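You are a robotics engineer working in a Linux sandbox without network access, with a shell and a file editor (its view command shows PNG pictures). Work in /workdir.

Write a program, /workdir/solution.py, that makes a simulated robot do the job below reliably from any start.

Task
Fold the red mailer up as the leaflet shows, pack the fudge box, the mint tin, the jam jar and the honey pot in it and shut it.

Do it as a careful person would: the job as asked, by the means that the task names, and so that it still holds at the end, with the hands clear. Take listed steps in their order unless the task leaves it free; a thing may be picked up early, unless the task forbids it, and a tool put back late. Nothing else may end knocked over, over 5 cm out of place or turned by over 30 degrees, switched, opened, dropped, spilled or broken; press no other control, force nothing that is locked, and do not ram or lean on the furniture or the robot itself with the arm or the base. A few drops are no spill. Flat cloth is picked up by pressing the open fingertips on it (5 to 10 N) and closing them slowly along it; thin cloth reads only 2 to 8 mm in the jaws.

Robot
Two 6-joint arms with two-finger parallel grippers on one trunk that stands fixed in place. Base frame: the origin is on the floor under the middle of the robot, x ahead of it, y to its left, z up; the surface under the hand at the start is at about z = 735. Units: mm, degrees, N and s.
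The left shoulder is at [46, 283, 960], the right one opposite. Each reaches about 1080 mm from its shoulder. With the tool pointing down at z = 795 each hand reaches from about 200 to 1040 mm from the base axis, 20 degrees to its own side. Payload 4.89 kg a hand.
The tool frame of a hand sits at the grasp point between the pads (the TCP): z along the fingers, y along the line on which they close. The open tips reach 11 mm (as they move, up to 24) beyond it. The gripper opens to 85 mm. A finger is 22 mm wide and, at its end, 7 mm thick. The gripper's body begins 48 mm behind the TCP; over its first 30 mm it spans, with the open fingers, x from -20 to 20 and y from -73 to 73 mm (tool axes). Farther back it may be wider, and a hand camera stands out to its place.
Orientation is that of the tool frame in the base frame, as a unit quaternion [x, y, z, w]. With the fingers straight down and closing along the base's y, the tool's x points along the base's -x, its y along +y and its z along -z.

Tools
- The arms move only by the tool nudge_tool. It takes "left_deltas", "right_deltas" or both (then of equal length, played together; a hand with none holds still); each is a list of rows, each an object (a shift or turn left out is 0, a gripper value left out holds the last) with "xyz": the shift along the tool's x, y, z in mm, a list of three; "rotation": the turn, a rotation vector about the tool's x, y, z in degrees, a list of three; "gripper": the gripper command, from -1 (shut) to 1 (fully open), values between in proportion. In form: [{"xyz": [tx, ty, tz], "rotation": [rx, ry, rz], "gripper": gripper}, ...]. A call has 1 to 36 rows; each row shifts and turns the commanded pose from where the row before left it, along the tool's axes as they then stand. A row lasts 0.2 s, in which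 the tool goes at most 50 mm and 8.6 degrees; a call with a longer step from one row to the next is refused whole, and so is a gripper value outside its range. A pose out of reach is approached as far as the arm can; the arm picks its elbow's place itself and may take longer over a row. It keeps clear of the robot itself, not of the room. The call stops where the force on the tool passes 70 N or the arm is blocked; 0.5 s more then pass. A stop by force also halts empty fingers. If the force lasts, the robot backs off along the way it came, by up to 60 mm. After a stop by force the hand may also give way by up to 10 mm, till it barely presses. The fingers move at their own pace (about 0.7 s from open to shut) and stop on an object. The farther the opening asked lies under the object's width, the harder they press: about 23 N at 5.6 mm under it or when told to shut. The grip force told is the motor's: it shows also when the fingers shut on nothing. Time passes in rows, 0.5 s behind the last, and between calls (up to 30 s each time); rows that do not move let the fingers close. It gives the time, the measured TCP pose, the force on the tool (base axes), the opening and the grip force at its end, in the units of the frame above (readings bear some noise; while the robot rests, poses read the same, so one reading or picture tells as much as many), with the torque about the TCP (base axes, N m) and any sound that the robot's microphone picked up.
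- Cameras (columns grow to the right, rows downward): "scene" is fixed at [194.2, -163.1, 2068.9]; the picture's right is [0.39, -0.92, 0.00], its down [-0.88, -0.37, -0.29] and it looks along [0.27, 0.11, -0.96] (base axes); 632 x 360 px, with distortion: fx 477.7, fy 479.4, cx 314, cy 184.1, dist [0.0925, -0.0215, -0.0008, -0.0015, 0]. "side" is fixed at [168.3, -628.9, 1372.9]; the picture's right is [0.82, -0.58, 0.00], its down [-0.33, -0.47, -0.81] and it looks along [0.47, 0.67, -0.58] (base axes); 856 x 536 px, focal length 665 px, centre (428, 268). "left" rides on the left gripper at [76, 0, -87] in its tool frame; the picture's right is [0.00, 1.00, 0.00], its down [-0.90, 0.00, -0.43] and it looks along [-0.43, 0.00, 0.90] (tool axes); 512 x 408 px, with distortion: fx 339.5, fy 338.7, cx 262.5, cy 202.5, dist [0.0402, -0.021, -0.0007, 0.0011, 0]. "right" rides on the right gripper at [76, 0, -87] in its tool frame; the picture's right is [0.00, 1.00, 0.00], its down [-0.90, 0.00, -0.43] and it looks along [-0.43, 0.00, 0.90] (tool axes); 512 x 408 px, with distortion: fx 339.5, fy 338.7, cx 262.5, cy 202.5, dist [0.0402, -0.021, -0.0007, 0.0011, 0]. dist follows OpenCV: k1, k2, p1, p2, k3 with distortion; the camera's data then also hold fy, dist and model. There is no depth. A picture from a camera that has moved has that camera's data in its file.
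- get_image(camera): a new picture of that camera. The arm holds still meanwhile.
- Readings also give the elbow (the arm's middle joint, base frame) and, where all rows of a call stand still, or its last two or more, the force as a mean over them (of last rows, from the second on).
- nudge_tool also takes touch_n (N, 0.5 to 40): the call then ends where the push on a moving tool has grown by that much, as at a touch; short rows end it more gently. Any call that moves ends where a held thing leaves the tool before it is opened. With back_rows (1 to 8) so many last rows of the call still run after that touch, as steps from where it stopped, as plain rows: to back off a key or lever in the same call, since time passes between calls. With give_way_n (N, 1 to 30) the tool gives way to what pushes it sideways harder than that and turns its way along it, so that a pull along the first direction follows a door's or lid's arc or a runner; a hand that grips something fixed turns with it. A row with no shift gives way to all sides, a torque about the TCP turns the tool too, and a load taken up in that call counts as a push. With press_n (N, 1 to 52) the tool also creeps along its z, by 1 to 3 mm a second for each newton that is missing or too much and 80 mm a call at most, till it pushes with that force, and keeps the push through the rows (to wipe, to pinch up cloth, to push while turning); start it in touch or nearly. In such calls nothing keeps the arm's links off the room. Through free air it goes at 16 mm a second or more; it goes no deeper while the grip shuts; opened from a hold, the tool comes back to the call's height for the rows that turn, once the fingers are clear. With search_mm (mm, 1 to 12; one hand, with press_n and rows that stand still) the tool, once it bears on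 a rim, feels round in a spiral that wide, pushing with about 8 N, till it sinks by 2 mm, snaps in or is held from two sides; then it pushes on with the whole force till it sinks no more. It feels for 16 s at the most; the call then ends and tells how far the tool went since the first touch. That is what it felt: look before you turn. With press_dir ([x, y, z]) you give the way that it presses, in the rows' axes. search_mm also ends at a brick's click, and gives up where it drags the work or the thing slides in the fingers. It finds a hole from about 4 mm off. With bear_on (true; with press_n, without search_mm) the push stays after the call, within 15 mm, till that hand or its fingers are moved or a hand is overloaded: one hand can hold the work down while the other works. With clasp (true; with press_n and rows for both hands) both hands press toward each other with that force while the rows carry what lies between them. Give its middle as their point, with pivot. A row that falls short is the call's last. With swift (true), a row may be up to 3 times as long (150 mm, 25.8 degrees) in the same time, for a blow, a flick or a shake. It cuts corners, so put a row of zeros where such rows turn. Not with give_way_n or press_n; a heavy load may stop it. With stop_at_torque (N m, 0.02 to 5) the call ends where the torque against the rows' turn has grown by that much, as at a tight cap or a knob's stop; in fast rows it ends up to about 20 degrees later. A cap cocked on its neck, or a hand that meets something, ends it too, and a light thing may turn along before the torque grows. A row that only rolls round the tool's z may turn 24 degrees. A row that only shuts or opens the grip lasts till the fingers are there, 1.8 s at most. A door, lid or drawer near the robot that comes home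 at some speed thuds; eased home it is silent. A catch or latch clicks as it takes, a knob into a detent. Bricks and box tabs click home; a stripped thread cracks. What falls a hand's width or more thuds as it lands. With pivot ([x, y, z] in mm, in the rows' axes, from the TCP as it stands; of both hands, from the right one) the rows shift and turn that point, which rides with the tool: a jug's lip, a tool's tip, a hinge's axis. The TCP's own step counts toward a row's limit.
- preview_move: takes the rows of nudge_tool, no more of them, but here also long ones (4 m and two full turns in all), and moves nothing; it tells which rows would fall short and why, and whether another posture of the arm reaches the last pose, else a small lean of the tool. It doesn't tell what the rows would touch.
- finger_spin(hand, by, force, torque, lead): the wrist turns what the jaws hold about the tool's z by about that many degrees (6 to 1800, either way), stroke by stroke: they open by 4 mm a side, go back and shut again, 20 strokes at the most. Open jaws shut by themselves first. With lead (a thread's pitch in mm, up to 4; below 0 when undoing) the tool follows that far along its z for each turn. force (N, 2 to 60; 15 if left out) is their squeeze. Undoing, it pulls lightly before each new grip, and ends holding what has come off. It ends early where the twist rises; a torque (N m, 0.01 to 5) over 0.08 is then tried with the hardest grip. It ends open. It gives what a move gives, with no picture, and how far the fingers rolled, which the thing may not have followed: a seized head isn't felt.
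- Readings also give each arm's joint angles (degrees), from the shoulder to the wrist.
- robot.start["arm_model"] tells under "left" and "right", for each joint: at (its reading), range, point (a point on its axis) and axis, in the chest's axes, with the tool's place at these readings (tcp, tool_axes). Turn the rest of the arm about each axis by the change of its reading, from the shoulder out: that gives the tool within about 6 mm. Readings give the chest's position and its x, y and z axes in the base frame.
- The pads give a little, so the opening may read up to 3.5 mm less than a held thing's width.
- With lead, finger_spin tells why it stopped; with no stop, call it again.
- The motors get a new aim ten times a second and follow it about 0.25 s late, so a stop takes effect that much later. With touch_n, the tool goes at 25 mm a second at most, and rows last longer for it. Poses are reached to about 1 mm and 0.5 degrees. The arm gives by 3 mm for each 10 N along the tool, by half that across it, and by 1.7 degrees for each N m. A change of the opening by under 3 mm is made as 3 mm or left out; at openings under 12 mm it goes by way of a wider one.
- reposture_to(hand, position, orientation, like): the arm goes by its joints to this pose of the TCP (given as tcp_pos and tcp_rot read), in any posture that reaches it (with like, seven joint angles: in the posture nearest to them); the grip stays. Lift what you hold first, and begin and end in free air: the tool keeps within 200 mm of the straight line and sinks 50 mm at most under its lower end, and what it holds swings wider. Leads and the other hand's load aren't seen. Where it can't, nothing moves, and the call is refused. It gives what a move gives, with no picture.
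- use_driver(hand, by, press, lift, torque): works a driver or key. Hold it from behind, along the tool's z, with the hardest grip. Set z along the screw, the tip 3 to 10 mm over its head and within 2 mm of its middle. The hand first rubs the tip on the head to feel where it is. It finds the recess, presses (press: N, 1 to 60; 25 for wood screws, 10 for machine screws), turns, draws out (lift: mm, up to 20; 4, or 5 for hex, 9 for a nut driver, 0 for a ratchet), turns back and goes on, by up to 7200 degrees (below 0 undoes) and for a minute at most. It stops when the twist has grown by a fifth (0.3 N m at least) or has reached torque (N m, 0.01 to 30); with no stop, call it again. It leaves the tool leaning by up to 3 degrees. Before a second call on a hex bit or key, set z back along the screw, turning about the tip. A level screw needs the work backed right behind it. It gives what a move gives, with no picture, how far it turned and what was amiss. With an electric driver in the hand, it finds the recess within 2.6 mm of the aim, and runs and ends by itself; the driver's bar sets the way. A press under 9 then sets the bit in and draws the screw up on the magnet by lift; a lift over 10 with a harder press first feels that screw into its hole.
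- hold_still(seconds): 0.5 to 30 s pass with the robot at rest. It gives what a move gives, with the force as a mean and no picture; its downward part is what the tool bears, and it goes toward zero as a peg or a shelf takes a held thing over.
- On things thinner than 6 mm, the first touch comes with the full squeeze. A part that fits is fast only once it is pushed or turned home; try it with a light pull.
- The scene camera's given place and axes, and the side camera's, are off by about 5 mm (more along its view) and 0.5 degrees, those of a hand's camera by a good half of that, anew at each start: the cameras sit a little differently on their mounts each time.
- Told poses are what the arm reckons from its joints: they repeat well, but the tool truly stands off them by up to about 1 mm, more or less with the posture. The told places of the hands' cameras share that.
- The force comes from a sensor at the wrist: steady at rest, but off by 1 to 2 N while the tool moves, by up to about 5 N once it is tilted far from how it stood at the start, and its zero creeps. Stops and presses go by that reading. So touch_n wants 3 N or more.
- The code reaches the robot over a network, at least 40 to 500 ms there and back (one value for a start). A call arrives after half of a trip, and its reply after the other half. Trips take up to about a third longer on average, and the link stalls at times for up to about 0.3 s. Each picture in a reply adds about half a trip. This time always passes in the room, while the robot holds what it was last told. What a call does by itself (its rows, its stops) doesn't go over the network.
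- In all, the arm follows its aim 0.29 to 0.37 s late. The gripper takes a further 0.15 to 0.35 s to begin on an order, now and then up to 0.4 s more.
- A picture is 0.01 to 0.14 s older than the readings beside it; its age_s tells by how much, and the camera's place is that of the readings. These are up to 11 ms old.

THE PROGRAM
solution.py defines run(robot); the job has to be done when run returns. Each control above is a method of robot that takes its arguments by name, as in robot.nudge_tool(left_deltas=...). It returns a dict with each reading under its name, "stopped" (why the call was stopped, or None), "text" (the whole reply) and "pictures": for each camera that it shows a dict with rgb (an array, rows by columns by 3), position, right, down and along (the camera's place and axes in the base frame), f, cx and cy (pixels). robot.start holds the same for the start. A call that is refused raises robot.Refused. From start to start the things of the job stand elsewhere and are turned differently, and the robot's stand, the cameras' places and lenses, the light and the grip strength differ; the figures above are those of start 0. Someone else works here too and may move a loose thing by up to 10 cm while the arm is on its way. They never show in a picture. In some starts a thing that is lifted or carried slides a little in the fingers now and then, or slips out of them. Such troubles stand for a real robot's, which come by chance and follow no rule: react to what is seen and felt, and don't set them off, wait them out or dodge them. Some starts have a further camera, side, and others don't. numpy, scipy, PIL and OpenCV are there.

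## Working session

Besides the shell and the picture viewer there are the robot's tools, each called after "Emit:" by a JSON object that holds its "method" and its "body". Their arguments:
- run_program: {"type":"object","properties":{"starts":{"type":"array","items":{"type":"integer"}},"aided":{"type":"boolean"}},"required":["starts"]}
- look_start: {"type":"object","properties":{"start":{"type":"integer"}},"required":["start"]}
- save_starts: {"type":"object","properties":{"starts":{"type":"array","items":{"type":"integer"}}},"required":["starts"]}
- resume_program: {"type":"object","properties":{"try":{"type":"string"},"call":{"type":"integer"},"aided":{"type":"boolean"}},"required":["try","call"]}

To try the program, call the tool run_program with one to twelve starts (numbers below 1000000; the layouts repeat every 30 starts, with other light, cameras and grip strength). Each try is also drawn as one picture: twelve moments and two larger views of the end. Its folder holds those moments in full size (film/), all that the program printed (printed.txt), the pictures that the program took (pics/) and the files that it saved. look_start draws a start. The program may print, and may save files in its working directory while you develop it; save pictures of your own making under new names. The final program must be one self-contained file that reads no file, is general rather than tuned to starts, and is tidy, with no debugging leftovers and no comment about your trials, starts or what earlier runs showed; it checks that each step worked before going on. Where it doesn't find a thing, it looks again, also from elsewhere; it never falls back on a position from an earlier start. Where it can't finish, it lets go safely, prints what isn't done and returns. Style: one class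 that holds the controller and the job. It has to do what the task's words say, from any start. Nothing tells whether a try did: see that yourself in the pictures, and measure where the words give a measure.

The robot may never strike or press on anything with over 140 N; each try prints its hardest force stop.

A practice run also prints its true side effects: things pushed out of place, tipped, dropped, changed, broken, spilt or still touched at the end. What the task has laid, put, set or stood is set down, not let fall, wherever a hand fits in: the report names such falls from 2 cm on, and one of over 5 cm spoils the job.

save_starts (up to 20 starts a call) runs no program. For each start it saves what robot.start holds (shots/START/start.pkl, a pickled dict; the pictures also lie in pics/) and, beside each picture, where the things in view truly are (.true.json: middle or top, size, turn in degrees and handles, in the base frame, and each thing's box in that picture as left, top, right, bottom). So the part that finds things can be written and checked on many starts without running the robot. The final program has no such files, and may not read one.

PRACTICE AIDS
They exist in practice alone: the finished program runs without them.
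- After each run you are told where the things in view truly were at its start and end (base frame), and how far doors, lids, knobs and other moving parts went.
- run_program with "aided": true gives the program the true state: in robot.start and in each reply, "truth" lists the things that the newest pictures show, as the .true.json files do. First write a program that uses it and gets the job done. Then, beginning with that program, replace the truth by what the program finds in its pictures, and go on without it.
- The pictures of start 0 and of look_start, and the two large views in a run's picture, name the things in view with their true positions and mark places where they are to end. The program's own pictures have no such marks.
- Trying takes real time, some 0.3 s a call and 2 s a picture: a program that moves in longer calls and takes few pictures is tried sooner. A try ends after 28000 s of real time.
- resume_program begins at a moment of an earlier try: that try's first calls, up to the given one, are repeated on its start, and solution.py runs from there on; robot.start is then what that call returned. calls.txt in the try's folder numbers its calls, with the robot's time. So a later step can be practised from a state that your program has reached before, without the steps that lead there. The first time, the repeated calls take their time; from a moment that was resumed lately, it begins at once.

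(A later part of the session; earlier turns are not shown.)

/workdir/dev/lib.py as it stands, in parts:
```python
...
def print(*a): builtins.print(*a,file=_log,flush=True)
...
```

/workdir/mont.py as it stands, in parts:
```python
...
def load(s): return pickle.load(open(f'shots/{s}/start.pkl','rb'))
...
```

```bash
cd /workdir && ls && ls src dev runs | head -100 && cat src/a_head.py
```

```text
build.py
dev
log.txt
m0.png
m1.png
m2.png
mont.py
mosaic_clean.png
pics
runs
shots
solution.py
src
start0
v0.png
v1.png
dev:
__pycache__
fake.py
harness.py
lib.py
sheet.py
top.py
util.py
x1.py
x2.py

runs:
003_start25
004_start23
005_start23
006_start23
007_start23
008_start23
009_start23
010_start23
011_start23
012_start23
013_start23
014_start23
015_start23
016_start23
017_start23
018_start23
019_start23
020_start23
021_start23
022_start23
023_start23
024_start23
025_start23
026_start23
027_start23
028_start23
029_start23
030_start23
031_start23
032_start23
033_start23
034_start23
035_start23
036_start23
037_start23

src:
a_head.py
b_motion.py
e_fold.py
"""Fold the red mailer, pack the four treats in it and shut it.

Mailer frame: the origin is on the table under the middle of the base, x runs to
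the robot's right along the box, y towards the lid and z up. Motions are written
for the right hand and mirrored in x for the left one.
"""
import re

import cv2
import numpy as np
from scipy.optimize import least_squares
from scipy.spatial.transform import Rotation

RIGHT, LEFT = 1, -1
HAND = {RIGHT: "right", LEFT: "left"}
POINTING_DOWN = np.diag([-1.0, 1.0, -1.0])
CARD, FINGER = 3.0, 7.5
HALF_LENGTH, HALF_DEPTH, WALL = 98.0, 61.5, 63.5
BLANK_MIDDLE = np.array([0.0, 65.0, 0.0])
CAGE_CORNERS = [((82.5, 301.0), (-229.5, -57.0)), ((82.5, 301.0), (-152.5, -121.5)), ((229.5, 57.0), (-152.5, -121.5))]


def symmetric(half):
    return half + [(-x, y) for x, y in half[::-1]]


# Panel: its parent, a point on its crease, the direction in which it leaves the crease, and its outline.
PANELS = {
    "base": (None, None, None, symmetric([(98.2, -61.5), (98.2, 61.5)])),
    "front": ("base", (0, -61.5), (0, -1), symmetric([(0, -115), (7, -118), (10, -125), (95, -125), (95, -61.5)])),
    "back": ("base", (0, 61.5), (0, 1), symmetric([(95, 61.5), (95, 124.5)])),
    "lid": ("back", (0, 124.5), (0, 1), symmetric([(87, 124.5), (87, 244)])),
    "tuck": ("lid", (0, 244), (0, 1), symmetric([(82.5, 244), (82.5, 281), (80, 291), (73, 298.5), (63, 301)])),
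}
SIDE_PANELS = {
    "front ear": ("front", 95.0, [(95, -64), (150, -64), (152.5, -67), (152.5, -106), (127, -121), (95, -123)]),
    "back ear": ("back", 95.0, [(95, 123), (127, 121), (152.5, 106), (152.5, 67), (150, 64), (95, 64)]),
    "wing": ("lid", 87.0, [(87, 237), (141, 218), (141, 177), (130, 162), (115, 143), (100, 130), (87, 127)]),
    "outer": ("base", 98.2, [(98.2, 63), (161.3, 63), (161.3, -63), (98.2, -63)]),
    "top": ("outer", 161.3, [(161.3, 58.5), (168.1, 58.5), (168.1, -58.5), (161.3, -58.5)]),
    "inner": ("top", 168.1, [(168.1, 58.5), (229.5, 56), (229.5, -56), (168.1, -58.5)]),
}
PANELS.update({(name, side): ((parent, side) if parent in SIDE_PANELS else parent, (side * crease, 0), (side, 0),
                              [(side * x, y) for x, y in outline[::side]])
               for name, (parent, crease, outline) in SIDE_PANELS.items() for side in HAND})


class Trouble(Exception):
    """A step did not work and trying again did not help."""


def sind(angle):
    return np.sin(np.radians(angle))


def cosd(angle):
    return np.cos(np.radians(angle))


def wrap(angle):
    return (angle + 180.0) % 360.0 - 180.0


def turn_z(angle):
    c, s = cosd(angle), sind(angle)
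    return np.array([[c, -s, 0.0], [s, c, 0.0], [0.0, 0.0, 1.0]])


def attitude(lean, yaw):
    """Tool axes of a hand turned by yaw about the vertical, its wrist leaning towards `lean`."""
    swing = Rotation.from_rotvec(np.radians([-lean[1], lean[0], 0.0])).as_matrix()
    return swing @ turn_z(yaw) @ POINTING_DOWN


def tip_reach(width):
    """How far the fingertips stand beyond the TCP at this opening."""
    return np.sqrt(57.5 ** 2 - (width / 2 - 5.5) ** 2) - 33.0

def panel_frames(angles):
    """For each panel, the rotation and shift that take its points on the flat blank to where the folds put them."""
    frames = {"base": (np.eye(3), np.zeros(3))}
    for name, (parent, crease, outward, _) in PANELS.items():
        if parent:
            axis = np.cross([*outward, 0.0], [0.0, 0.0, 1.0])
            fold = Rotation.from_rotvec(axis * np.radians(angles.get(name, 0.0))).as_matrix()
            pivot = np.array([*crease, CARD / 2])
            turn, shift = frames[parent]
            frames[name] = (turn @ fold, turn @ (pivot - fold @ pivot) + shift)
    return frames
```

```bash
cd /workdir && cat src/b_motion.py && cat src/e_fold.py && cat dev/harness.py && cat build.py
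```

```text
class MailerJob:
    def __init__(self, robot):
        self.robot = robot
        self.reading = dict(robot.start)
        self.table = 735.0
        self.box = np.zeros(3)  # x, y and heading of the mailer frame
        self.aim = {}
        self.width = {side: float(self.read(side, "grip_width")) for side in HAND}
        for side in HAND:
            self.take_aim_from_reading(side)

    # ---------------------------------------------------------------- controller

    def read(self, side, name):
        return np.array(self.reading[f"{HAND[side]}_{name}"], float)

    def to_base(self, point):
        return turn_z(self.box[2]) @ point + [self.box[0], self.box[1], self.table]

    def to_mailer(self, point):
        return turn_z(-self.box[2]) @ (point - np.array([self.box[0], self.box[1], self.table]))

    def force(self, side):
        """The force on a hand in the mailer frame, mirrored for the left hand."""
        return turn_z(-self.box[2]) @ self.read(side, "contact_force") * [side, 1, 1]

    def sag(self, side):
        """How far a hand stands off its aim, in the base frame."""
        return self.read(side, "tcp_pos") - self.aim[side][:3]

    def tip(self, side):
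        """Where the point between the fingertips is, in the (mirrored) mailer frame."""
        reach = Rotation.from_quat(self.read(side, "tcp_rot")).apply([0.0, 0.0, tip_reach(self.width[side])])
        return self.to_mailer(self.read(side, "tcp_pos") + reach) * [side, 1, 1]

    def take_aim_from_reading(self, side):
        axes = Rotation.from_quat(self.read(side, "tcp_rot")).as_matrix()
        up = -axes[:2, 2]
        sine = np.hypot(*up)
        lean = up / max(sine, 1e-9) * np.degrees(np.arctan2(sine, -axes[2, 2]))
        twist = attitude(lean, 0.0).T @ axes
        yaw = -np.degrees(np.arctan2(twist[1, 0], twist[0, 0]))
        near = self.aim[side][5] if side in self.aim else 30.0 * side
        self.aim[side] = np.r_[self.read(side, "tcp_pos"), lean, near + wrap(yaw - near)]

    @staticmethod
    def waypoint(point, lean=(0, 0), yaw=0.0, width=0.0, offset=None):
        """Base frame: the tool point `offset` (by default between the fingertips) lies at `point`."""
        offset = (0.0, 0.0, tip_reach(width)) if offset is None else offset
        return np.r_[point, lean, yaw, offset, width].astype(float)

    def at(self, side, point, lean=(0, 0), yaw=0.0, width=0.0, finger=0, back=0.0):
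        """A waypoint in the mailer frame; finger = 1 or -1 puts that fingertip, `back` behind its pad, at the point."""
        lean = turn_z(self.box[2])[:2, :2] @ [side * lean[0], lean[1]]
        offset = (0.0, side * finger * (width / 2 + back), tip_reach(width))
        return self.waypoint(self.to_base(np.multiply(point, [side, 1, 1])), lean,
                             side * yaw + self.box[2] + 90.0, width, offset)

    def shifted(self, side, shift, width=None):
        """The present aim, moved by a shift in the (mirrored) mailer frame."""
        aim = self.aim[side]
        point = aim[:3] + turn_z(self.box[2]) @ np.multiply(shift, [side, 1, 1])
        return self.waypoint(point, aim[3:5], aim[5], self.width[side] if width is None else width, (0, 0, 0))

    def interpolate(self, side, path, step, turn):
        """One TCP pose and opening for each row along a list of waypoints."""
        poses, last = [], self.aim[side]
        for goal in path:
            offset = goal[6:9]
            start = np.r_[last[:3] + attitude(last[3:5], last[5]) @ offset, last[3:]]
            change = goal[:6] - start
            angle = np.hypot(*change[3:5]) + abs(change[5])
            swing = np.radians(angle) * np.linalg.norm(offset)
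            length = np.linalg.norm(change[:3])
            count = int(np.ceil(max(length / step, (length + swing) / 49.0, angle / turn, 1.0) - 1e-6))
            for part in np.arange(1, count + 1) / count:
                pose = start + part * change
                last = np.r_[pose[:3] - attitude(pose[3:5], pose[5]) @ offset, pose[3:]]
                poses.append(np.r_[last, goal[9]])
        return poses

    def rows(self, side, poses):
        rows, last = [], self.aim[side]
        for pose in poses:
            axes, new_axes = attitude(last[3:5], last[5]), attitude(pose[3:5], pose[5])
            rows.append({"xyz": (axes.T @ (pose[:3] - last[:3])).tolist(),
                         "rotation": Rotation.from_matrix(axes.T @ new_axes).as_rotvec(degrees=True).tolist(),
                         "gripper": float(np.clip(pose[6] / 42.5 - 1.0, -1.0, 1.0))})
            last = pose
        return rows

    def move(self, paths, step=45.0, turn=8.5, carrying=False, **options):
        """Run the hands in `paths` through their waypoints; returns why the motion stopped, if it did."""
        poses = {side: self.interpolate(side, path, step, turn) for side, path in paths.items()}
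        while any(poses.values()):
            count = min(36, max(map(len, poses.values())))
            batch = {side: (own + own[-1:] * count)[:count] for side, own in poses.items() if own}
            reply = self.robot.nudge_tool(**options, **{
                f"{HAND[side]}_deltas": self.rows(side, own) for side, own in batch.items()})
            self.reading.update(reply)
            stopped = reply["stopped"]
            for side, own in batch.items():
                self.aim[side], self.width[side] = own[-1][:6], own[-1][6]
                astray = "press_n" not in options and np.linalg.norm(self.sag(side)) > 25.0
                if not stopped and (astray or "short by" in reply["text"]):
                    stopped = f"the {HAND[side]} hand fell short of its aim"
            if stopped or "press_n" in options:
                for side in batch:
                    self.take_aim_from_reading(side)
            if not stopped:
                poses = {side: own[count:] for side, own in poses.items()}
            elif "left the tool" in stopped and not carrying:
                # Empty fingers that spring back from a push look like a lost load: go on.
                row = re.search(r"row (\d+)", stopped)
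                done = int(row.group(1)) if row else count
                for side, own in batch.items():
                    rest = [np.r_[pose[:6], 0, 0, 0, pose[6]] for pose in poses[side][done - 1:] or own[-1:]]
                    poses[side] = self.interpolate(side, rest, 49.0, 8.55)
            elif "left the tool" in stopped or "touch_n" in options:
                return stopped
            else:
                raise Trouble(stopped)
        return None

    def free_move(self, paths, **options):
        """A motion that ends in free air, where the reading shows what the arm is really told."""
        stopped = self.move(paths, **options)
        for side in paths:
            if np.linalg.norm(self.sag(side)) > 2.0:
                self.take_aim_from_reading(side)
        return stopped

    def press(self, paths, force, direction=(0, 0, -1), **options):
        """Run waypoints while pushing with a set force along a (mirrored) mailer-frame direction."""
        side = next(iter(paths))
        along = turn_z(self.box[2]) @ np.multiply(direction, [side, 1, 1])
        in_tool = attitude(self.aim[side][3:5], self.aim[side][5]).T @ along
        return self.move(paths, press_n=force, press_dir=in_tool.tolist(), **options)

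    def wait(self, seconds):
        self.reading.update(self.robot.hold_still(seconds=seconds))

    def pause(self, side, rows=3):
        """Waypoints that keep a hand still, so that its fingers and its force reading settle."""
        return [self.shifted(side, (0, 0, 0))] * rows

    # ---------------------------------------------------------------- folding

    def slide_blank(self, goal):
        """One stroke towards a pose: the flat blank is caged by two opposite corners, each between open fingertips."""
        opening = 58.0
        turn = wrap(goal[2] - self.box[2])
        start = self.to_base(BLANK_MIDDLE)
        shift = np.r_[goal[:2], self.table] + turn_z(goal[2]) @ BLANK_MIDDLE - start
        parts = np.linspace(0, 1, 2 + int(max(abs(turn) / 4.0, np.linalg.norm(shift) / 18.0)))

        def place(corner, part, gap=0.0):
            spot = np.add(corner, np.sign(corner) * ((11.0 - opening / 2) / np.sqrt(2) + gap))
            return start + part * shift + turn_z(self.box[2] + part * turn) @ (np.r_[spot, 0] - BLANK_MIDDLE)

        def merit(corners):
            left, right = (np.array([place(corners[side], part) for part in parts]) for side in (LEFT, RIGHT))
            slant = np.abs(np.degrees(np.arctan2(*(left - right)[:, :2].T)))
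            fine = (slant < 56) & (np.minimum(left[:, 0], right[:, 0]) > self.edge + 25)
            count = int(np.cumprod(fine).sum())
            return count, -abs(abs(np.degrees(np.arctan(np.divide(*np.subtract(corners[LEFT], corners[RIGHT]))))) - 45)

        corners = max(({side: (flip * a[0], a[1]), -side: (flip * b[0], b[1])}
                       for a, b in CAGE_CORNERS for flip in (1, -1) for side in HAND), key=merit)
        parts = parts[:max(merit(corners)[0], 1)]

        def cage(side, part, gap, height):
            diagonal = np.degrees(np.arctan2(*np.sign(corners[side])[::-1])) + self.box[2] + turn * parts[-1] / 2
            yaw = 30.0 * side + wrap(2 * (diagonal - 30.0 * side)) / 2 + turn * (part - parts[-1] / 2)
            return self.waypoint(place(corners[side], part, gap) + [0, 0, height], (0, 0), yaw, opening)

        self.free_move({side: [cage(side, 0, 6, 100), cage(side, 0, 6, 12)] for side in HAND})
        low = {side: -0.7 - self.sag(side)[2] for side in HAND}
        self.move({side: [cage(side, 0, 6, 3)] + [cage(side, 0, 6, low[side])] * 2
                   + [cage(side, part, 1.0, low[side]) for part in np.r_[parts, parts[-1]]] for side in HAND}, step=25.0)
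        self.free_move({side: [cage(side, parts[-1], 5, 3), cage(side, parts[-1], 5, 100)] for side in HAND})

    def hold(self, side, x, y, lean=(30, 0), yaw=90.0, width=70.0, force=22.0, top=CARD):
        """Pin the mailer down with two spread fingertips, the hand leaning away from the work."""
        touch = top + 11.0 * sind(np.hypot(*lean))
        self.free_move({side: [self.at(side, (x, y, touch + height), lean, yaw, width) for height in (90, 12, 3)]})
        self.press({side: self.pause(side, 6)}, force, bear_on=True)

    def rest_pose(self, side):
        return self.at(side, (210, -10, 150), (10, 0), 45, self.width[side])

    def let_go(self, side):
        """Lift a holding hand straight up and take it to its own side."""
        self.free_move({side: [self.shifted(side, (0, 0, height)) for height in (8, 20, 95)] + [self.rest_pose(side)]})

    def fold_front_wall(self):
        """Hook a fingertip under the overhanging edge and fold the wall well past upright."""
        def under(angle, radius):
            reach = np.interp(angle, [25, 60], [9.0, 1.5])
            tilt = np.interp(angle, [0, 30, 60, 120], [22, 32, 27, 0])
            point = (66, -(HALF_DEPTH + radius * cosd(angle) + reach * sind(angle)),
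                     1.5 + radius * sind(angle) - reach * cosd(angle))
            return self.at(RIGHT, point, (np.interp(angle, [30, 90], [0, 15]), -tilt), 90, 70, finger=1)

        def radius(angle):
            return np.interp(angle, [0, 30, 70], [57, 53, 48])

        self.free_move({RIGHT: [self.at(RIGHT, (150, -140, 110), (0, -22), 90, 70, finger=1)]})
        self.hold(LEFT, 42, 18, (0, 28), 0, 62)
        self.free_move({RIGHT: [self.at(RIGHT, (66, -132, 30), (0, -22), 90, 70, finger=1), under(0, 70)]})
        self.move({RIGHT: [under(0, radius(0))] * 2}, step=5.0)
        self.move({RIGHT: [under(angle, radius(angle)) for angle in range(0, 31, 5)]})
        self.move({RIGHT: [under(angle, radius(angle)) for angle in range(38, 151, 8)]})
        self.wait(6.0)
        self.free_move({RIGHT: [under(angle, 48) for angle in range(135, 74, -15)] + [under(72, 130), self.rest_pose(RIGHT)]})

    def raise_edge(self, side, edge, facing, radius, angle):
        """Push the shut fingertips against a flat flap's outer edge and swing it up, so that it stays ajar.

        `facing` is the direction of the edge's outward normal, in degrees from x.
        """
        outward, edge = np.array([cosd(facing), sind(facing), 0.0]), np.r_[edge, 0.0]

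        def against(point, out=0.0, height=0.0):
            return self.at(side, point + out * outward + [0, 0, height], (0, 0), facing, 0, 1, FINGER)

        self.free_move({side: [against(edge, -25, 85)] + [against(edge, 7, height) for height in (30, 12, 3)]})
        self.press({side: self.pause(side, 5)}, 3.5)
        self.move({side: [self.shifted(side, -4 * outward + [0, 0, 0.5])]})
        while self.force(side) @ outward < 10.5:
            if (self.tip(side) - edge) @ outward < FINGER - 10:
                raise Trouble("the fingers found no edge to push on")
            self.press({side: self.pause(side, 6)}, 13.0, -outward)
        start = self.tip(side) - FINGER * outward
        angles = np.linspace(0, angle, 14)
        radii = radius - np.interp(angles, [0, 15, 45], [0, 0.5, 3.5])
        arc = [against(start, part * cosd(turn) - radius, part * sind(turn)) for turn, part in zip(angles, radii)]
        self.move({side: arc[1:] + arc[-1:] * 10})
        self.free_move({side: arc[::-2][:3] + [against(start, 0, 0.75 * radius), against(start, -15, radius + 10)]})

    def lift_off(self, side):
        self.free_move({side: [self.shifted(side, shift) for shift in ((0, 0, 8), (2, 0, 20), (45, 0, 90))]})

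    def fold_back_wall(self):
        """Raise the tuck flap, take it between the jaws and carry the straight lid over, folding the back wall."""
        def carry(angle, width=0.0, up=0.0):
            lean = np.interp(angle, [60, 143], [0, 28])
            radius = 182.5 + np.interp(angle, [0, 30], [0, 0.7])
            point = (55, HALF_DEPTH + radius * cosd(angle) - 24 * sind(lean), 1.5 + radius * sind(angle) + 24 * cosd(lean) + up)
            return np.r_[self.at(RIGHT, point, (6, -lean), 90)[:9], width]

        self.hold(LEFT, 32, 175, (35, 0), 90, 76, force=42)
        self.raise_edge(RIGHT, (45, 301), 90, 57, 72)
        self.free_move({RIGHT: [self.at(RIGHT, (55, 264, height), (6, 0), 90, 70) for height in (70, 70, 70, 70, 30)]})
        self.truth('ajar',('scene',))
        self.move({RIGHT: [carry(0, 70)] * 2 + [carry(0, 30)] * 2 + [carry(0)] * 5}, step=10.0)
        self.truth('pinch',('scene',))
        self.lift_off(LEFT)
        self.hold(LEFT, 195, -5, (30, 0), 90, 70, force=30)
        for part in (range(3,31,4),range(35,61,5),range(65,91,5),range(95,121,5),range(123,144,5)):
            self.move({RIGHT: [carry(angle) for angle in part]}, carrying=True)
            self.truth(str(part[-1]),('scene',))
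        self.wait(6.0)
        self.move({RIGHT: [carry(angle) for angle in range(137, 83, -6)]}, carrying=True)
        self.truth('back',('scene',))
        self.free_move({RIGHT: [carry(84, 40)] * 3 + [carry(84, 40, 50), self.at(RIGHT, (210, 40, 270), (10, 0), 60, 40)]})

# ======================= dev harness =======================
import builtins, time, pickle, traceback, os
np.set_printoptions(suppress=True,precision=1,linewidth=220)
_log=open('/workdir/log.txt','a')
def log(*a): builtins.print(*a,file=_log,flush=True)
RANGE=[[-170.0,170.0],[-95.0,112.0],[0,0],[2.0,164.0],[-66.0,273.0],[-170.0,170.0],[-175.0,175.0]]
SHORT={'front wall':'FW','back wall':'BW','lid':'LID','tuck flap':'TUCK','left lid wing':'lW','right lid wing':'rW','left front ear':'lFE','right front ear':'rFE','left back ear':'lBE','right back ear':'rBE','left outer wall':'lO','right outer wall':'rO','left wall top':'lT','right wall top':'rT','left inner wall':'lI','right inner wall':'rI'}
def balls(pose,w):
    R=attitude(pose[3:5],pose[5]); k=w/2
    B=[(0,0,z,45) for z in (-90,-115,-140,-165,-190,-215)]+[(0,0,-242,50),(0,0,-265,45),(76,0,-87,28),(50,0,-110,22),(-48,0,-110,20)]
    B+=[(0,sg*y,z,r) for sg in (1,-1) for y,z,r in ((k+4,tip_reach(w)-10,11),(k+4,-10,11),(k+18,-30,16),(k*.25+44,-62,18),(25,-55,22))]
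    B=np.array(B,float); return B[:,:3]@R.T+pose[:3],B[:,3]
def clearance(a,wa,b,wb):
    (p,r),(q,s)=balls(a,wa),balls(b,wb)
    return (np.linalg.norm(p[:,None]-q[None],axis=2)-r[:,None]-s[None]).min()
class Dev(MailerJob):
    verbose=True
    def __init__(s,robot):
        super().__init__(robot); s.things={}; s.n=0
        for t in robot.start.get('truth',[]): s.things[t['name']]=t
    def move(s,paths,**k):
        ps={d:(s.interpolate(d,paths[d],k.get('step',45),k.get('turn',8.5)) if d in paths else [np.r_[s.aim[d],s.width[d]]]) for d in HAND}
        n=max(map(len,ps.values())); cl=[clearance(*(v for d in HAND for v in (ps[d][min(i,len(ps[d])-1)],ps[d][min(i,len(ps[d])-1)][6]))) for i in range(n)]
        if min(cl)<35: log(f'!! hand clearance {min(cl):.0f} at row {int(np.argmin(cl))}/{n}')
        r=super().move(paths,**k)
        for d in paths:
            q=s.read(d,'joint angles'); rg=np.array(s.robot.start['arm_model'][HAND[d]]['range'] if 'arm_model' in s.robot.start else RANGE)
            m=np.minimum(q-rg[:,0],rg[:,1]-q); m[2]=99
            if m.min()<12 or abs(sind(q[5]))<0.3: log('!! joints',HAND[d],q)
        if s.verbose:
            extra=' | '.join(l for l in s.reading['text'].split('\n') if l and not l.startswith(('left_','right_','t:','chest','left joints','right joints')))
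            out=f"t{s.reading['t']:.1f}"
            for side in paths:
                ax=Rotation.from_quat(s.read(side,'tcp_rot')).as_matrix(); w=float(s.read(side,'grip_width')); p=s.read(side,'tcp_pos')
                tip=s.to_mailer(p+ax@[0,0,tip_reach(max(w,0))])*[side,1,1]
                err=turn_z(-s.box[2])@(p-s.aim[side][:3])*[side,1,1]
                out+=f" {HAND[side][0].upper()} tip{tip} e{err} F{s.force(side)} w{w:.1f}".replace('  ',' ').replace('[ ','[')
            log(out,extra[:200])
        return r
    def truth(s,label='',cams=('scene','side'),setbox=False):
        seen={}
        for c in cams:
            try: r=s.robot.get_image(camera=c)
            except s.robot.Refused: continue
            for t in r.get('truth',[]): s.things[t['name']]=t; seen[t['name']]=t
        m=seen.get('red mailer',{})
        log('==',label,m.get('centre'),m.get('yaw'),'tilt',m.get('tilt'),' '.join(f"{SHORT[n[11:]]}={t['now']:.0f}" for n,t in sorted(seen.items()) if 'now' in t and abs(t['now'])>1.5))
        if setbox: s.setbox(seen)
        return seen
    def setbox(s,seen):
        ang={KEY[n[11:]]:t['now'] for n,t in seen.items() if 'now' in t}; fr=panel_frames(ang); A=[];B=[]
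        for n,t in seen.items():
            if n=='red mailer': A.append((0,0)); B.append(t['centre'][:2])
            if 'now' not in t: continue
            k=KEY[n[11:]]; par=PANELS[k][0]; ok=True; q=par
            while q!='base': ok&=q in ang and abs(ang[q])<1; q=PANELS[q][0]
            if not ok or (isinstance(k,tuple) and k[0] not in('outer','top','inner')): continue
            A.append(PANELS[k][1]); B.append(t['pivot'][:2])
            if abs(ang[k])<1: A.append(np.add(PANELS[k][1],np.multiply(PANELS[k][2],MID[k if isinstance(k,str) else k[0]]))); B.append(t['centre'][:2])
        if len(A)<3: log('!! no box'); return
        A=np.array(A,float);B=np.array(B,float); a=A-A.mean(0); b=B-B.mean(0)
        h=np.degrees(np.arctan2((a[:,0]*b[:,1]-a[:,1]*b[:,0]).sum(),(a*b).sum()))
        s.box=np.r_[B.mean(0)-turn_z(h)[:2,:2]@A.mean(0),h]; log('   box',s.box,len(A))
    def relocate(s): s.truth('locate',setbox=True)
MID={'front':31.3,'back':31.5,'lid':60,'tuck':28,'outer':31.8,'top':3.6,'inner':31.1}
KEY={'front wall':'front','back wall':'back','lid':'lid','tuck flap':'tuck'}
for _d,_n in HAND.items(): KEY.update({f'{_n} {a}':(b,_d) for a,b in(('lid wing','wing'),('front ear',)*2,('back ear',)*2,('outer wall','outer'),('wall top','top'),('inner wall','inner'))})
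def run(robot):
    t0=time.time(); j=Dev(robot); log('-----------',time.strftime('%H:%M:%S'))
    try: experiment(j)
    except Exception: log(traceback.format_exc())
    log('real',round(time.time()-t0))
import sys,glob,re
parts=sorted(glob.glob('/workdir/src/*.py'))
txt=''.join(open(p).read() for p in parts if not(p.endswith('z_run.py') and len(sys.argv)>1))
if len(sys.argv)>1: txt+=open('/workdir/dev/harness.py').read()+open(sys.argv[1]).read()
open('/workdir/solution.py','w').write(txt); compile(txt,'solution.py','exec'); open('/workdir/log.txt','w').close()
```

```bash
cd /workdir && tail -8 runs/037_start23/calls.txt; cat dev/x2.py; cat dev/fake.py; cat dev/sheet.py; cat dev/util.py; ls runs/037_start23 runs/037_start23/*/ | head -80
```

```text
79 130.2 s hold_still
80 133.0 s nudge_tool
81 133.2 s get_image
82 137.0 s nudge_tool
83 138.1 s nudge_tool
84 140.8 s nudge_tool
85 141.0 s get_image
86 141.2 s get_image
def experiment(j):
    j.edge=478; j.box=np.array([585.7,-1.9,-88.8])
    radius=133.
    def behind(angle, x,lean):
        point = (x, HALF_DEPTH + radius * cosd(angle) + 8 * sind(angle), radius * sind(angle) - 8 * cosd(angle))
        return j.at(RIGHT, point, (lean,0), 0)
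    j.move({RIGHT:[behind(9,160,60)]})
    for a,x in ((7,130),(7,112),(7,104),(10,104),(14,104),(18,102),(22,96),(26,88),(32,78)):
        j.move({RIGHT:[behind(a,x,60)]*3},step=8)
        j.truth(f'{a} {x}',('scene','right') if a in(10,22) else ('scene',))
"""Kinematic stand-in: python3 dev/fake.py expfile edge...  (reports joint margins, reach, clearances per call)"""
import pickle,sys,numpy as np,traceback,inspect
from scipy.spatial.transform import Rotation as Rot
START=pickle.load(open('/workdir/shots/23/start.pkl','rb'))
CH=np.array([0,0,960.])
def rod(a,t):
    K=np.array([[0,-a[2],a[1]],[a[2],0,-a[0]],[-a[1],a[0],0]]); return np.eye(3)+np.sin(t)*K+(1-np.cos(t))*K@K
class Arm:
    def __init__(s,m):
        s.m={k:np.array(v,float) for k,v in m.items()}; s.q=s.m['at'].copy(); s.J=[0,1,3,4,5,6]
    def fk(s,q):
        R=np.eye(3); t=np.zeros(3); P=[];A=[]
        for i in s.J:
            p,a=s.m['point'][i],s.m['axis'][i]; P.append(R@p+t+CH); A.append(R@a)
            Q=rod(a/np.linalg.norm(a),np.radians(q[i]-s.m['at'][i])); t=R@(p-Q@p)+t; R=R@Q
        return R@s.m['tcp']+t+CH, R@s.m['tool_axes'].T, np.array(P),np.array(A)
    def ik(s,p,R):
        q=s.q.copy()
        for it in range(40):
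            p0,R0,P,A=s.fk(q); e=np.r_[p-p0,200*Rot.from_matrix(R@R0.T).as_rotvec()]
            if np.abs(e).max()<0.05: break
            Jm=np.vstack([np.cross(A,p0-P).T,200*A.T]); d=np.degrees(Jm.T@np.linalg.solve(Jm@Jm.T+25*np.eye(6),e))
            q[s.J]+=d*min(1,15/np.abs(d).max()); q[3]=max(q[3],2)
        s.q=q; return np.abs(e).max()
    def balls(s,w):
        p,R,P,A=s.fk(s.q); B=[]
        def seg(a,b,r): B.extend([*(a+(b-a)*u),r] for u in np.linspace(0,1,int(np.linalg.norm(b-a)/30)+2))
        off=A[1]*np.dot(P[1]-P[0],A[1])
        seg(P[1],P[2]+off-A[1]*np.dot(P[2]-P[0],A[1]),58); seg(P[2],P[3],42); seg(P[3],P[4],45); seg(P[4],P[5],45); seg(P[5],p-R[:,2]*90,45)
        k=w/2; tr=np.sqrt(57.5**2-(k-5.5)**2)-33
        for x,y,z,r in [(76,0,-87,25),(50,0,-110,22),(-48,0,-110,20)]+[(0,g*y,z,r) for g in(1,-1) for y,z,r in((k+4,tr-10,10),(k+4,-10,11),(k+18,-30,16),(k*.25+44,-62,18),(25,-55,22))]: B.append([*(p+R@[x,y,z]),r])
        return np.array(B)
class Fake:
    class Refused(Exception): pass
    def __init__(s):
        s.start=dict(START); s.arm={h:Arm(START['arm_model'][h]) for h in('left','right')}; s.r={k:v for k,v in START.items() if k!='pictures'}
        s.pose={h:[np.array(START[h+'_tcp_pos'],float),Rot.from_quat(START[h+'_tcp_rot']).as_matrix(),85.] for h in s.arm}; s.seen=set()
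    def nudge_tool(s,**k):
        n=max(len(k.get(h+'_deltas',[])) for h in s.arm); bad={}
        def note(key,v):
            if key not in bad or v<bad[key]: bad[key]=v
        for i in range(n):
            for h,a in s.arm.items():
                if h+'_deltas' not in k: continue
                row=k[h+'_deltas'][i]; P=s.pose[h]
                assert np.linalg.norm(row['xyz'])<=50 and np.linalg.norm(row['rotation'])<=8.6,row
                P[0]=P[0]+P[1]@row['xyz']; P[1]=P[1]@Rot.from_rotvec(row['rotation'],degrees=True).as_matrix(); P[2]=(row['gripper']+1)*42.5
                e=a.ik(P[0],P[1])
                if e>1: note(h+' SHORT',-e)
                m=np.minimum(a.q-a.m['range'][:,0],a.m['range'][:,1]-a.q)
                for j in a.J:
                    if m[j]<15: note(f'{h} j{j}',m[j])
                if abs(np.sin(np.radians(a.q[5])))<0.35: note(h+' sing',abs(np.sin(np.radians(a.q[5])))*57)
            B={h:a.balls(s.pose[h][2]) for h,a in s.arm.items()}
            c=(np.linalg.norm(B['left'][:,None,:3]-B['right'][None,:,:3],axis=2)-B['left'][:,None,3]-B['right'][None,:,3]).min()
            if c<30: note('arms',c)
            for h,b in B.items():
                if h+'_deltas' not in k: continue
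                big=b[b[:,3]>20]; z=(big[:,2]-big[:,3]).min()-735
                if z<15: note(h+' table',z)
                hb=b[-32:]; x=(hb[:,0]-hb[:,3]).min()
                if x<170: note(h+' trunk x',x)
        s.r['t']+=n*.2+.8
        for h,P in s.pose.items():
            s.r.update({h+'_tcp_pos':P[0].copy(),h+'_tcp_rot':Rot.from_matrix(P[1]).as_quat(),h+'_grip_width':P[2],h+'_joint angles':s.arm[h].q.copy()})
        if bad:
            fr=[f'{f.function}:{f.lineno}' for f in inspect.stack()[1:] if f.function not in('move','free_move','press','run','<module>','experiment')]
            print('  ',fr[:3],{a:round(float(b)) for a,b in bad.items()})
        return dict(s.r,stopped=None,text='',pictures={})
    def hold_still(s,seconds): s.r['t']+=seconds; return dict(s.r,stopped=None,text='')
if __name__=='__main__':
    g={}; exec(compile(open('/workdir/solution.py').read(),'solution.py','exec'),g); g['log']=lambda *a:None
    class J(g['MailerJob']):
        def truth(s,*a,**k): pass
        def relocate(s,*a,**k): pass
    for e in map(float,sys.argv[2:]):
        r=Fake(); j=J(r); j.edge=e; j.box=np.array([e+np.interp(e,[400,490],[105,85]),np.interp(e,[400,490],[0,-60]),-90.]); print('edge',e)
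        j.move({d:[j.rest_pose(d)] for d in(1,-1)})
        exec(sys.argv[1],dict(g,j=j)); print('  robot time',round(r.r['t']))
import cv2,glob,sys,numpy as np
# sheet.py run cam x0 y0 x1 y1 scale idx...
run,cam=sys.argv[1:3]; x0,y0,x1,y1=map(int,sys.argv[3:7]); sc=float(sys.argv[7])
fs=sorted(glob.glob(f'/workdir/runs/{run}*/film/*.png' if cam=='film' else f'/workdir/runs/{run}*/pics/*{cam}.png'))
idx=[int(a) for a in sys.argv[8:]] or range(len(fs)); ims=[]
for i in idx:
    im=cv2.resize(cv2.imread(fs[i])[y0:y1,x0:x1],None,fx=sc,fy=sc,interpolation=cv2.INTER_CUBIC); cv2.putText(im,fs[i].split('/')[-1][:-4],(4,16),0,.55,(0,255,255),2); ims.append(im)
n=max(1,min(len(ims),1500//ims[0].shape[1])); ims+=[ims[0]*0]*(-len(ims)%n)
cv2.imwrite('/workdir/v0.png',np.vstack([np.hstack(ims[i:i+n]) for i in range(0,len(ims),n)])); print(len(fs))
import cv2,glob,json,numpy as np,pickle
def loadpic(f):
    d=json.load(open(f[:-4]+'.json')); d={k:(np.array(v) if isinstance(v,list) else v) for k,v in d.items()}
    d['rgb']=cv2.imread(f)[:,:,::-1].copy(); return d
def project(pic,P):
    Q=np.asarray(P,float)-pic['position']
    z=Q@pic['along']; x=(Q@pic['right'])/z; y=(Q@pic['down'])/z
    k1,k2,p1,p2,k3=pic.get('dist',np.zeros(5))
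    r2=x*x+y*y; r2c=np.minimum(r2,1.5); g=1+k1*r2c+k2*r2c**2+k3*r2c**3
    xd=x*g+2*p1*x*y+p2*(r2+2*x*x); yd=y*g+p1*(r2+2*y*y)+2*p2*x*y
    uv=np.stack([pic['f']*xd+pic['cx'],pic.get('fy',pic['f'])*yd+pic['cy']],-1)
    uv[z<1]=-1e4
    return uv
def rect(pic,c,yaw,xr,yr,res,z=738):
    a=np.radians(yaw); xs=np.arange(xr[0],xr[1],res); ys=np.arange(yr[1],yr[0],-res)
    X,Y=np.meshgrid(xs,ys)
    P=np.stack([c[0]+X*np.cos(a)-Y*np.sin(a),c[1]+X*np.sin(a)+Y*np.cos(a),np.full_like(X,z)],-1)
    uv=project(pic,P).astype(np.float32)
    return cv2.remap(pic['rgb'],uv[...,0],uv[...,1],cv2.INTER_CUBIC),uv
runs/037_start23:
calls.txt
film
film.png
pics
printed.txt
solution.py

runs/037_start23/film/:
00_71s.png
01_80s.png
02_86s.png
03_99s.png
04_104s.png
05_114s.png
06_117s.png
07_122s.png
08_124s.png
09_133s.png
10_141s.png
11_141s.png

runs/037_start23/pics/:
064_scene.json
064_scene.png
065_side.json
065_side.png
079_scene.json
079_scene.png
081_scene.json
081_scene.png
088_scene.json
088_scene.png
090_scene.json
090_scene.png
092_scene.json
092_scene.png
094_scene.json
094_scene.png
096_scene.json
096_scene.png
100_scene.json
100_scene.png
105_scene.json
105_scene.png
106_side.json
106_side.png
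```

```bash
cd /workdir && ls shots/23 shots/23/pics 2>/dev/null; python3 -c "
import json,glob
for f in sorted(glob.glob('shots/23/**/*scene*.true.json',recursive=True)):
    d=json.load(open(f))
    for t in (d if isinstance(d,list) else d.get('things',d)):
        print(json.dumps(t)[:420])
"
```

```text
shots/23:
pics
start.pkl

shots/23/pics:
000_left.json
000_left.png
000_left.true.json
000_right.json
000_right.png
000_right.true.json
000_scene.json
000_scene.png
000_scene.true.json
000_side.json
000_side.png
000_side.true.json
{"name": "red mailer", "centre": [612.0, -38.0, 736.0], "size": [196.0, 123.0, 3.0], "yaw": -102.0, "tilt": 0, "foot_top_z": [735.0, 738.0], "box": [242, 200, 330, 269]}
{"name": "fudge box", "centre": [820.0, -294.0, 746.0], "size": [70.0, 42.0, 22.0], "yaw": 84.0, "tilt": 0, "foot_top_z": [735.0, 757.0], "box": [321, 109, 351, 135]}
{"name": "red mailer inside", "top": [616.0, -39.0, 738.0], "size": [152.0, 96.0], "yaw": -102.0}
{"name": "mint tin", "centre": [570.0, -405.0, 747.0], "size": [49.0, 49.0, 24.0], "yaw": -159.0, "tilt": 0, "foot_top_z": [735.0, 759.0], "box": [410, 171, 432, 192]}
{"name": "jam jar", "centre": [611.0, 277.0, 753.0], "size": [42.0, 42.0, 36.0], "yaw": 24.0, "tilt": 0, "foot_top_z": [735.0, 771.0], "box": [151, 284, 174, 305]}
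{"name": "honey pot", "centre": [839.0, 176.0, 753.0], "size": [42.0, 42.0, 36.0], "yaw": 43.0, "tilt": 0, "foot_top_z": [735.0, 771.0], "box": [159, 182, 179, 201]}
{"name": "red mailer left inner wall", "centre": [653.0, 157.0, 736.0], "handles": [[658.0, 180.0, 736.0]], "moves": "turns", "axis": [0.98, -0.21, 0.0], "pivot": [647.0, 126.0, 736.0], "now": 0.0, "shut_open": [90.0, 0.0], "box": [189, 229, 224, 281]}
{"name": "red mailer left wall top", "centre": [646.0, 123.0, 736.0], "moves": "turns", "axis": [0.98, -0.21, 0.0], "pivot": [645.0, 120.0, 736.0], "now": 0.0, "shut_open": [90.0, 0.0], "box": [214, 228, 226, 275]}
{"name": "red mailer left front ear", "centre": [548.0, 101.0, 736.0], "handles": [[556.0, 122.0, 736.0]], "moves": "turns", "axis": [0.98, -0.21, 0.0], "pivot": [540.0, 75.0, 736.0], "now": -0.0, "shut_open": [90.0, 0.0], "box": [231, 269, 259, 296]}
{"name": "red mailer left outer wall", "centre": [639.0, 89.0, 736.0], "moves": "turns", "axis": [0.98, -0.21, 0.0], "pivot": [632.0, 58.0, 736.0], "now": 0.0, "shut_open": [90.0, 0.0], "box": [216, 220, 252, 276]}
{"name": "red mailer right inner wall", "centre": [570.0, -233.0, 736.0], "handles": [[565.0, -255.0, 736.0]], "moves": "turns", "axis": [-0.98, 0.21, 0.0], "pivot": [576.0, -202.0, 736.0], "now": 0.0, "shut_open": [90.0, 0.0], "box": [344, 190, 380, 239]}
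{"name": "red mailer right wall top", "centre": [577.0, -199.0, 736.0], "moves": "turns", "axis": [-0.98, 0.21, 0.0], "pivot": [578.0, -196.0, 736.0], "now": 0.0, "shut_open": [90.0, 0.0], "box": [341, 195, 357, 238]}
{"name": "red mailer right outer wall", "centre": [584.0, -165.0, 736.0], "moves": "turns", "axis": [-0.98, 0.21, 0.0], "pivot": [591.0, -134.0, 736.0], "now": 0.0, "shut_open": [90.0, 0.0], "box": [317, 194, 355, 247]}
{"name": "red mailer left back ear", "centre": [727.0, 63.0, 736.0], "handles": [[728.0, 85.0, 736.0]], "moves": "turns", "axis": [0.98, -0.21, 0.0], "pivot": [723.0, 35.0, 736.0], "now": 0.0, "shut_open": [90.0, 0.0], "box": [217, 197, 243, 224]}
{"name": "red mailer right back ear", "centre": [676.0, -177.0, 736.0], "handles": [[667.0, -197.0, 736.0]], "moves": "turns", "axis": [-0.98, 0.21, 0.0], "pivot": [683.0, -150.0, 736.0], "now": 0.0, "shut_open": [90.0, 0.0], "box": [309, 177, 337, 199]}
{"name": "red mailer right front ear", "centre": [496.0, -138.0, 736.0], "handles": [[496.0, -161.0, 736.0]], "moves": "turns", "axis": [-0.98, 0.21, 0.0], "pivot": [500.0, -111.0, 736.0], "now": -0.0, "shut_open": [90.0, 0.0], "box": [329, 243, 356, 271]}
```

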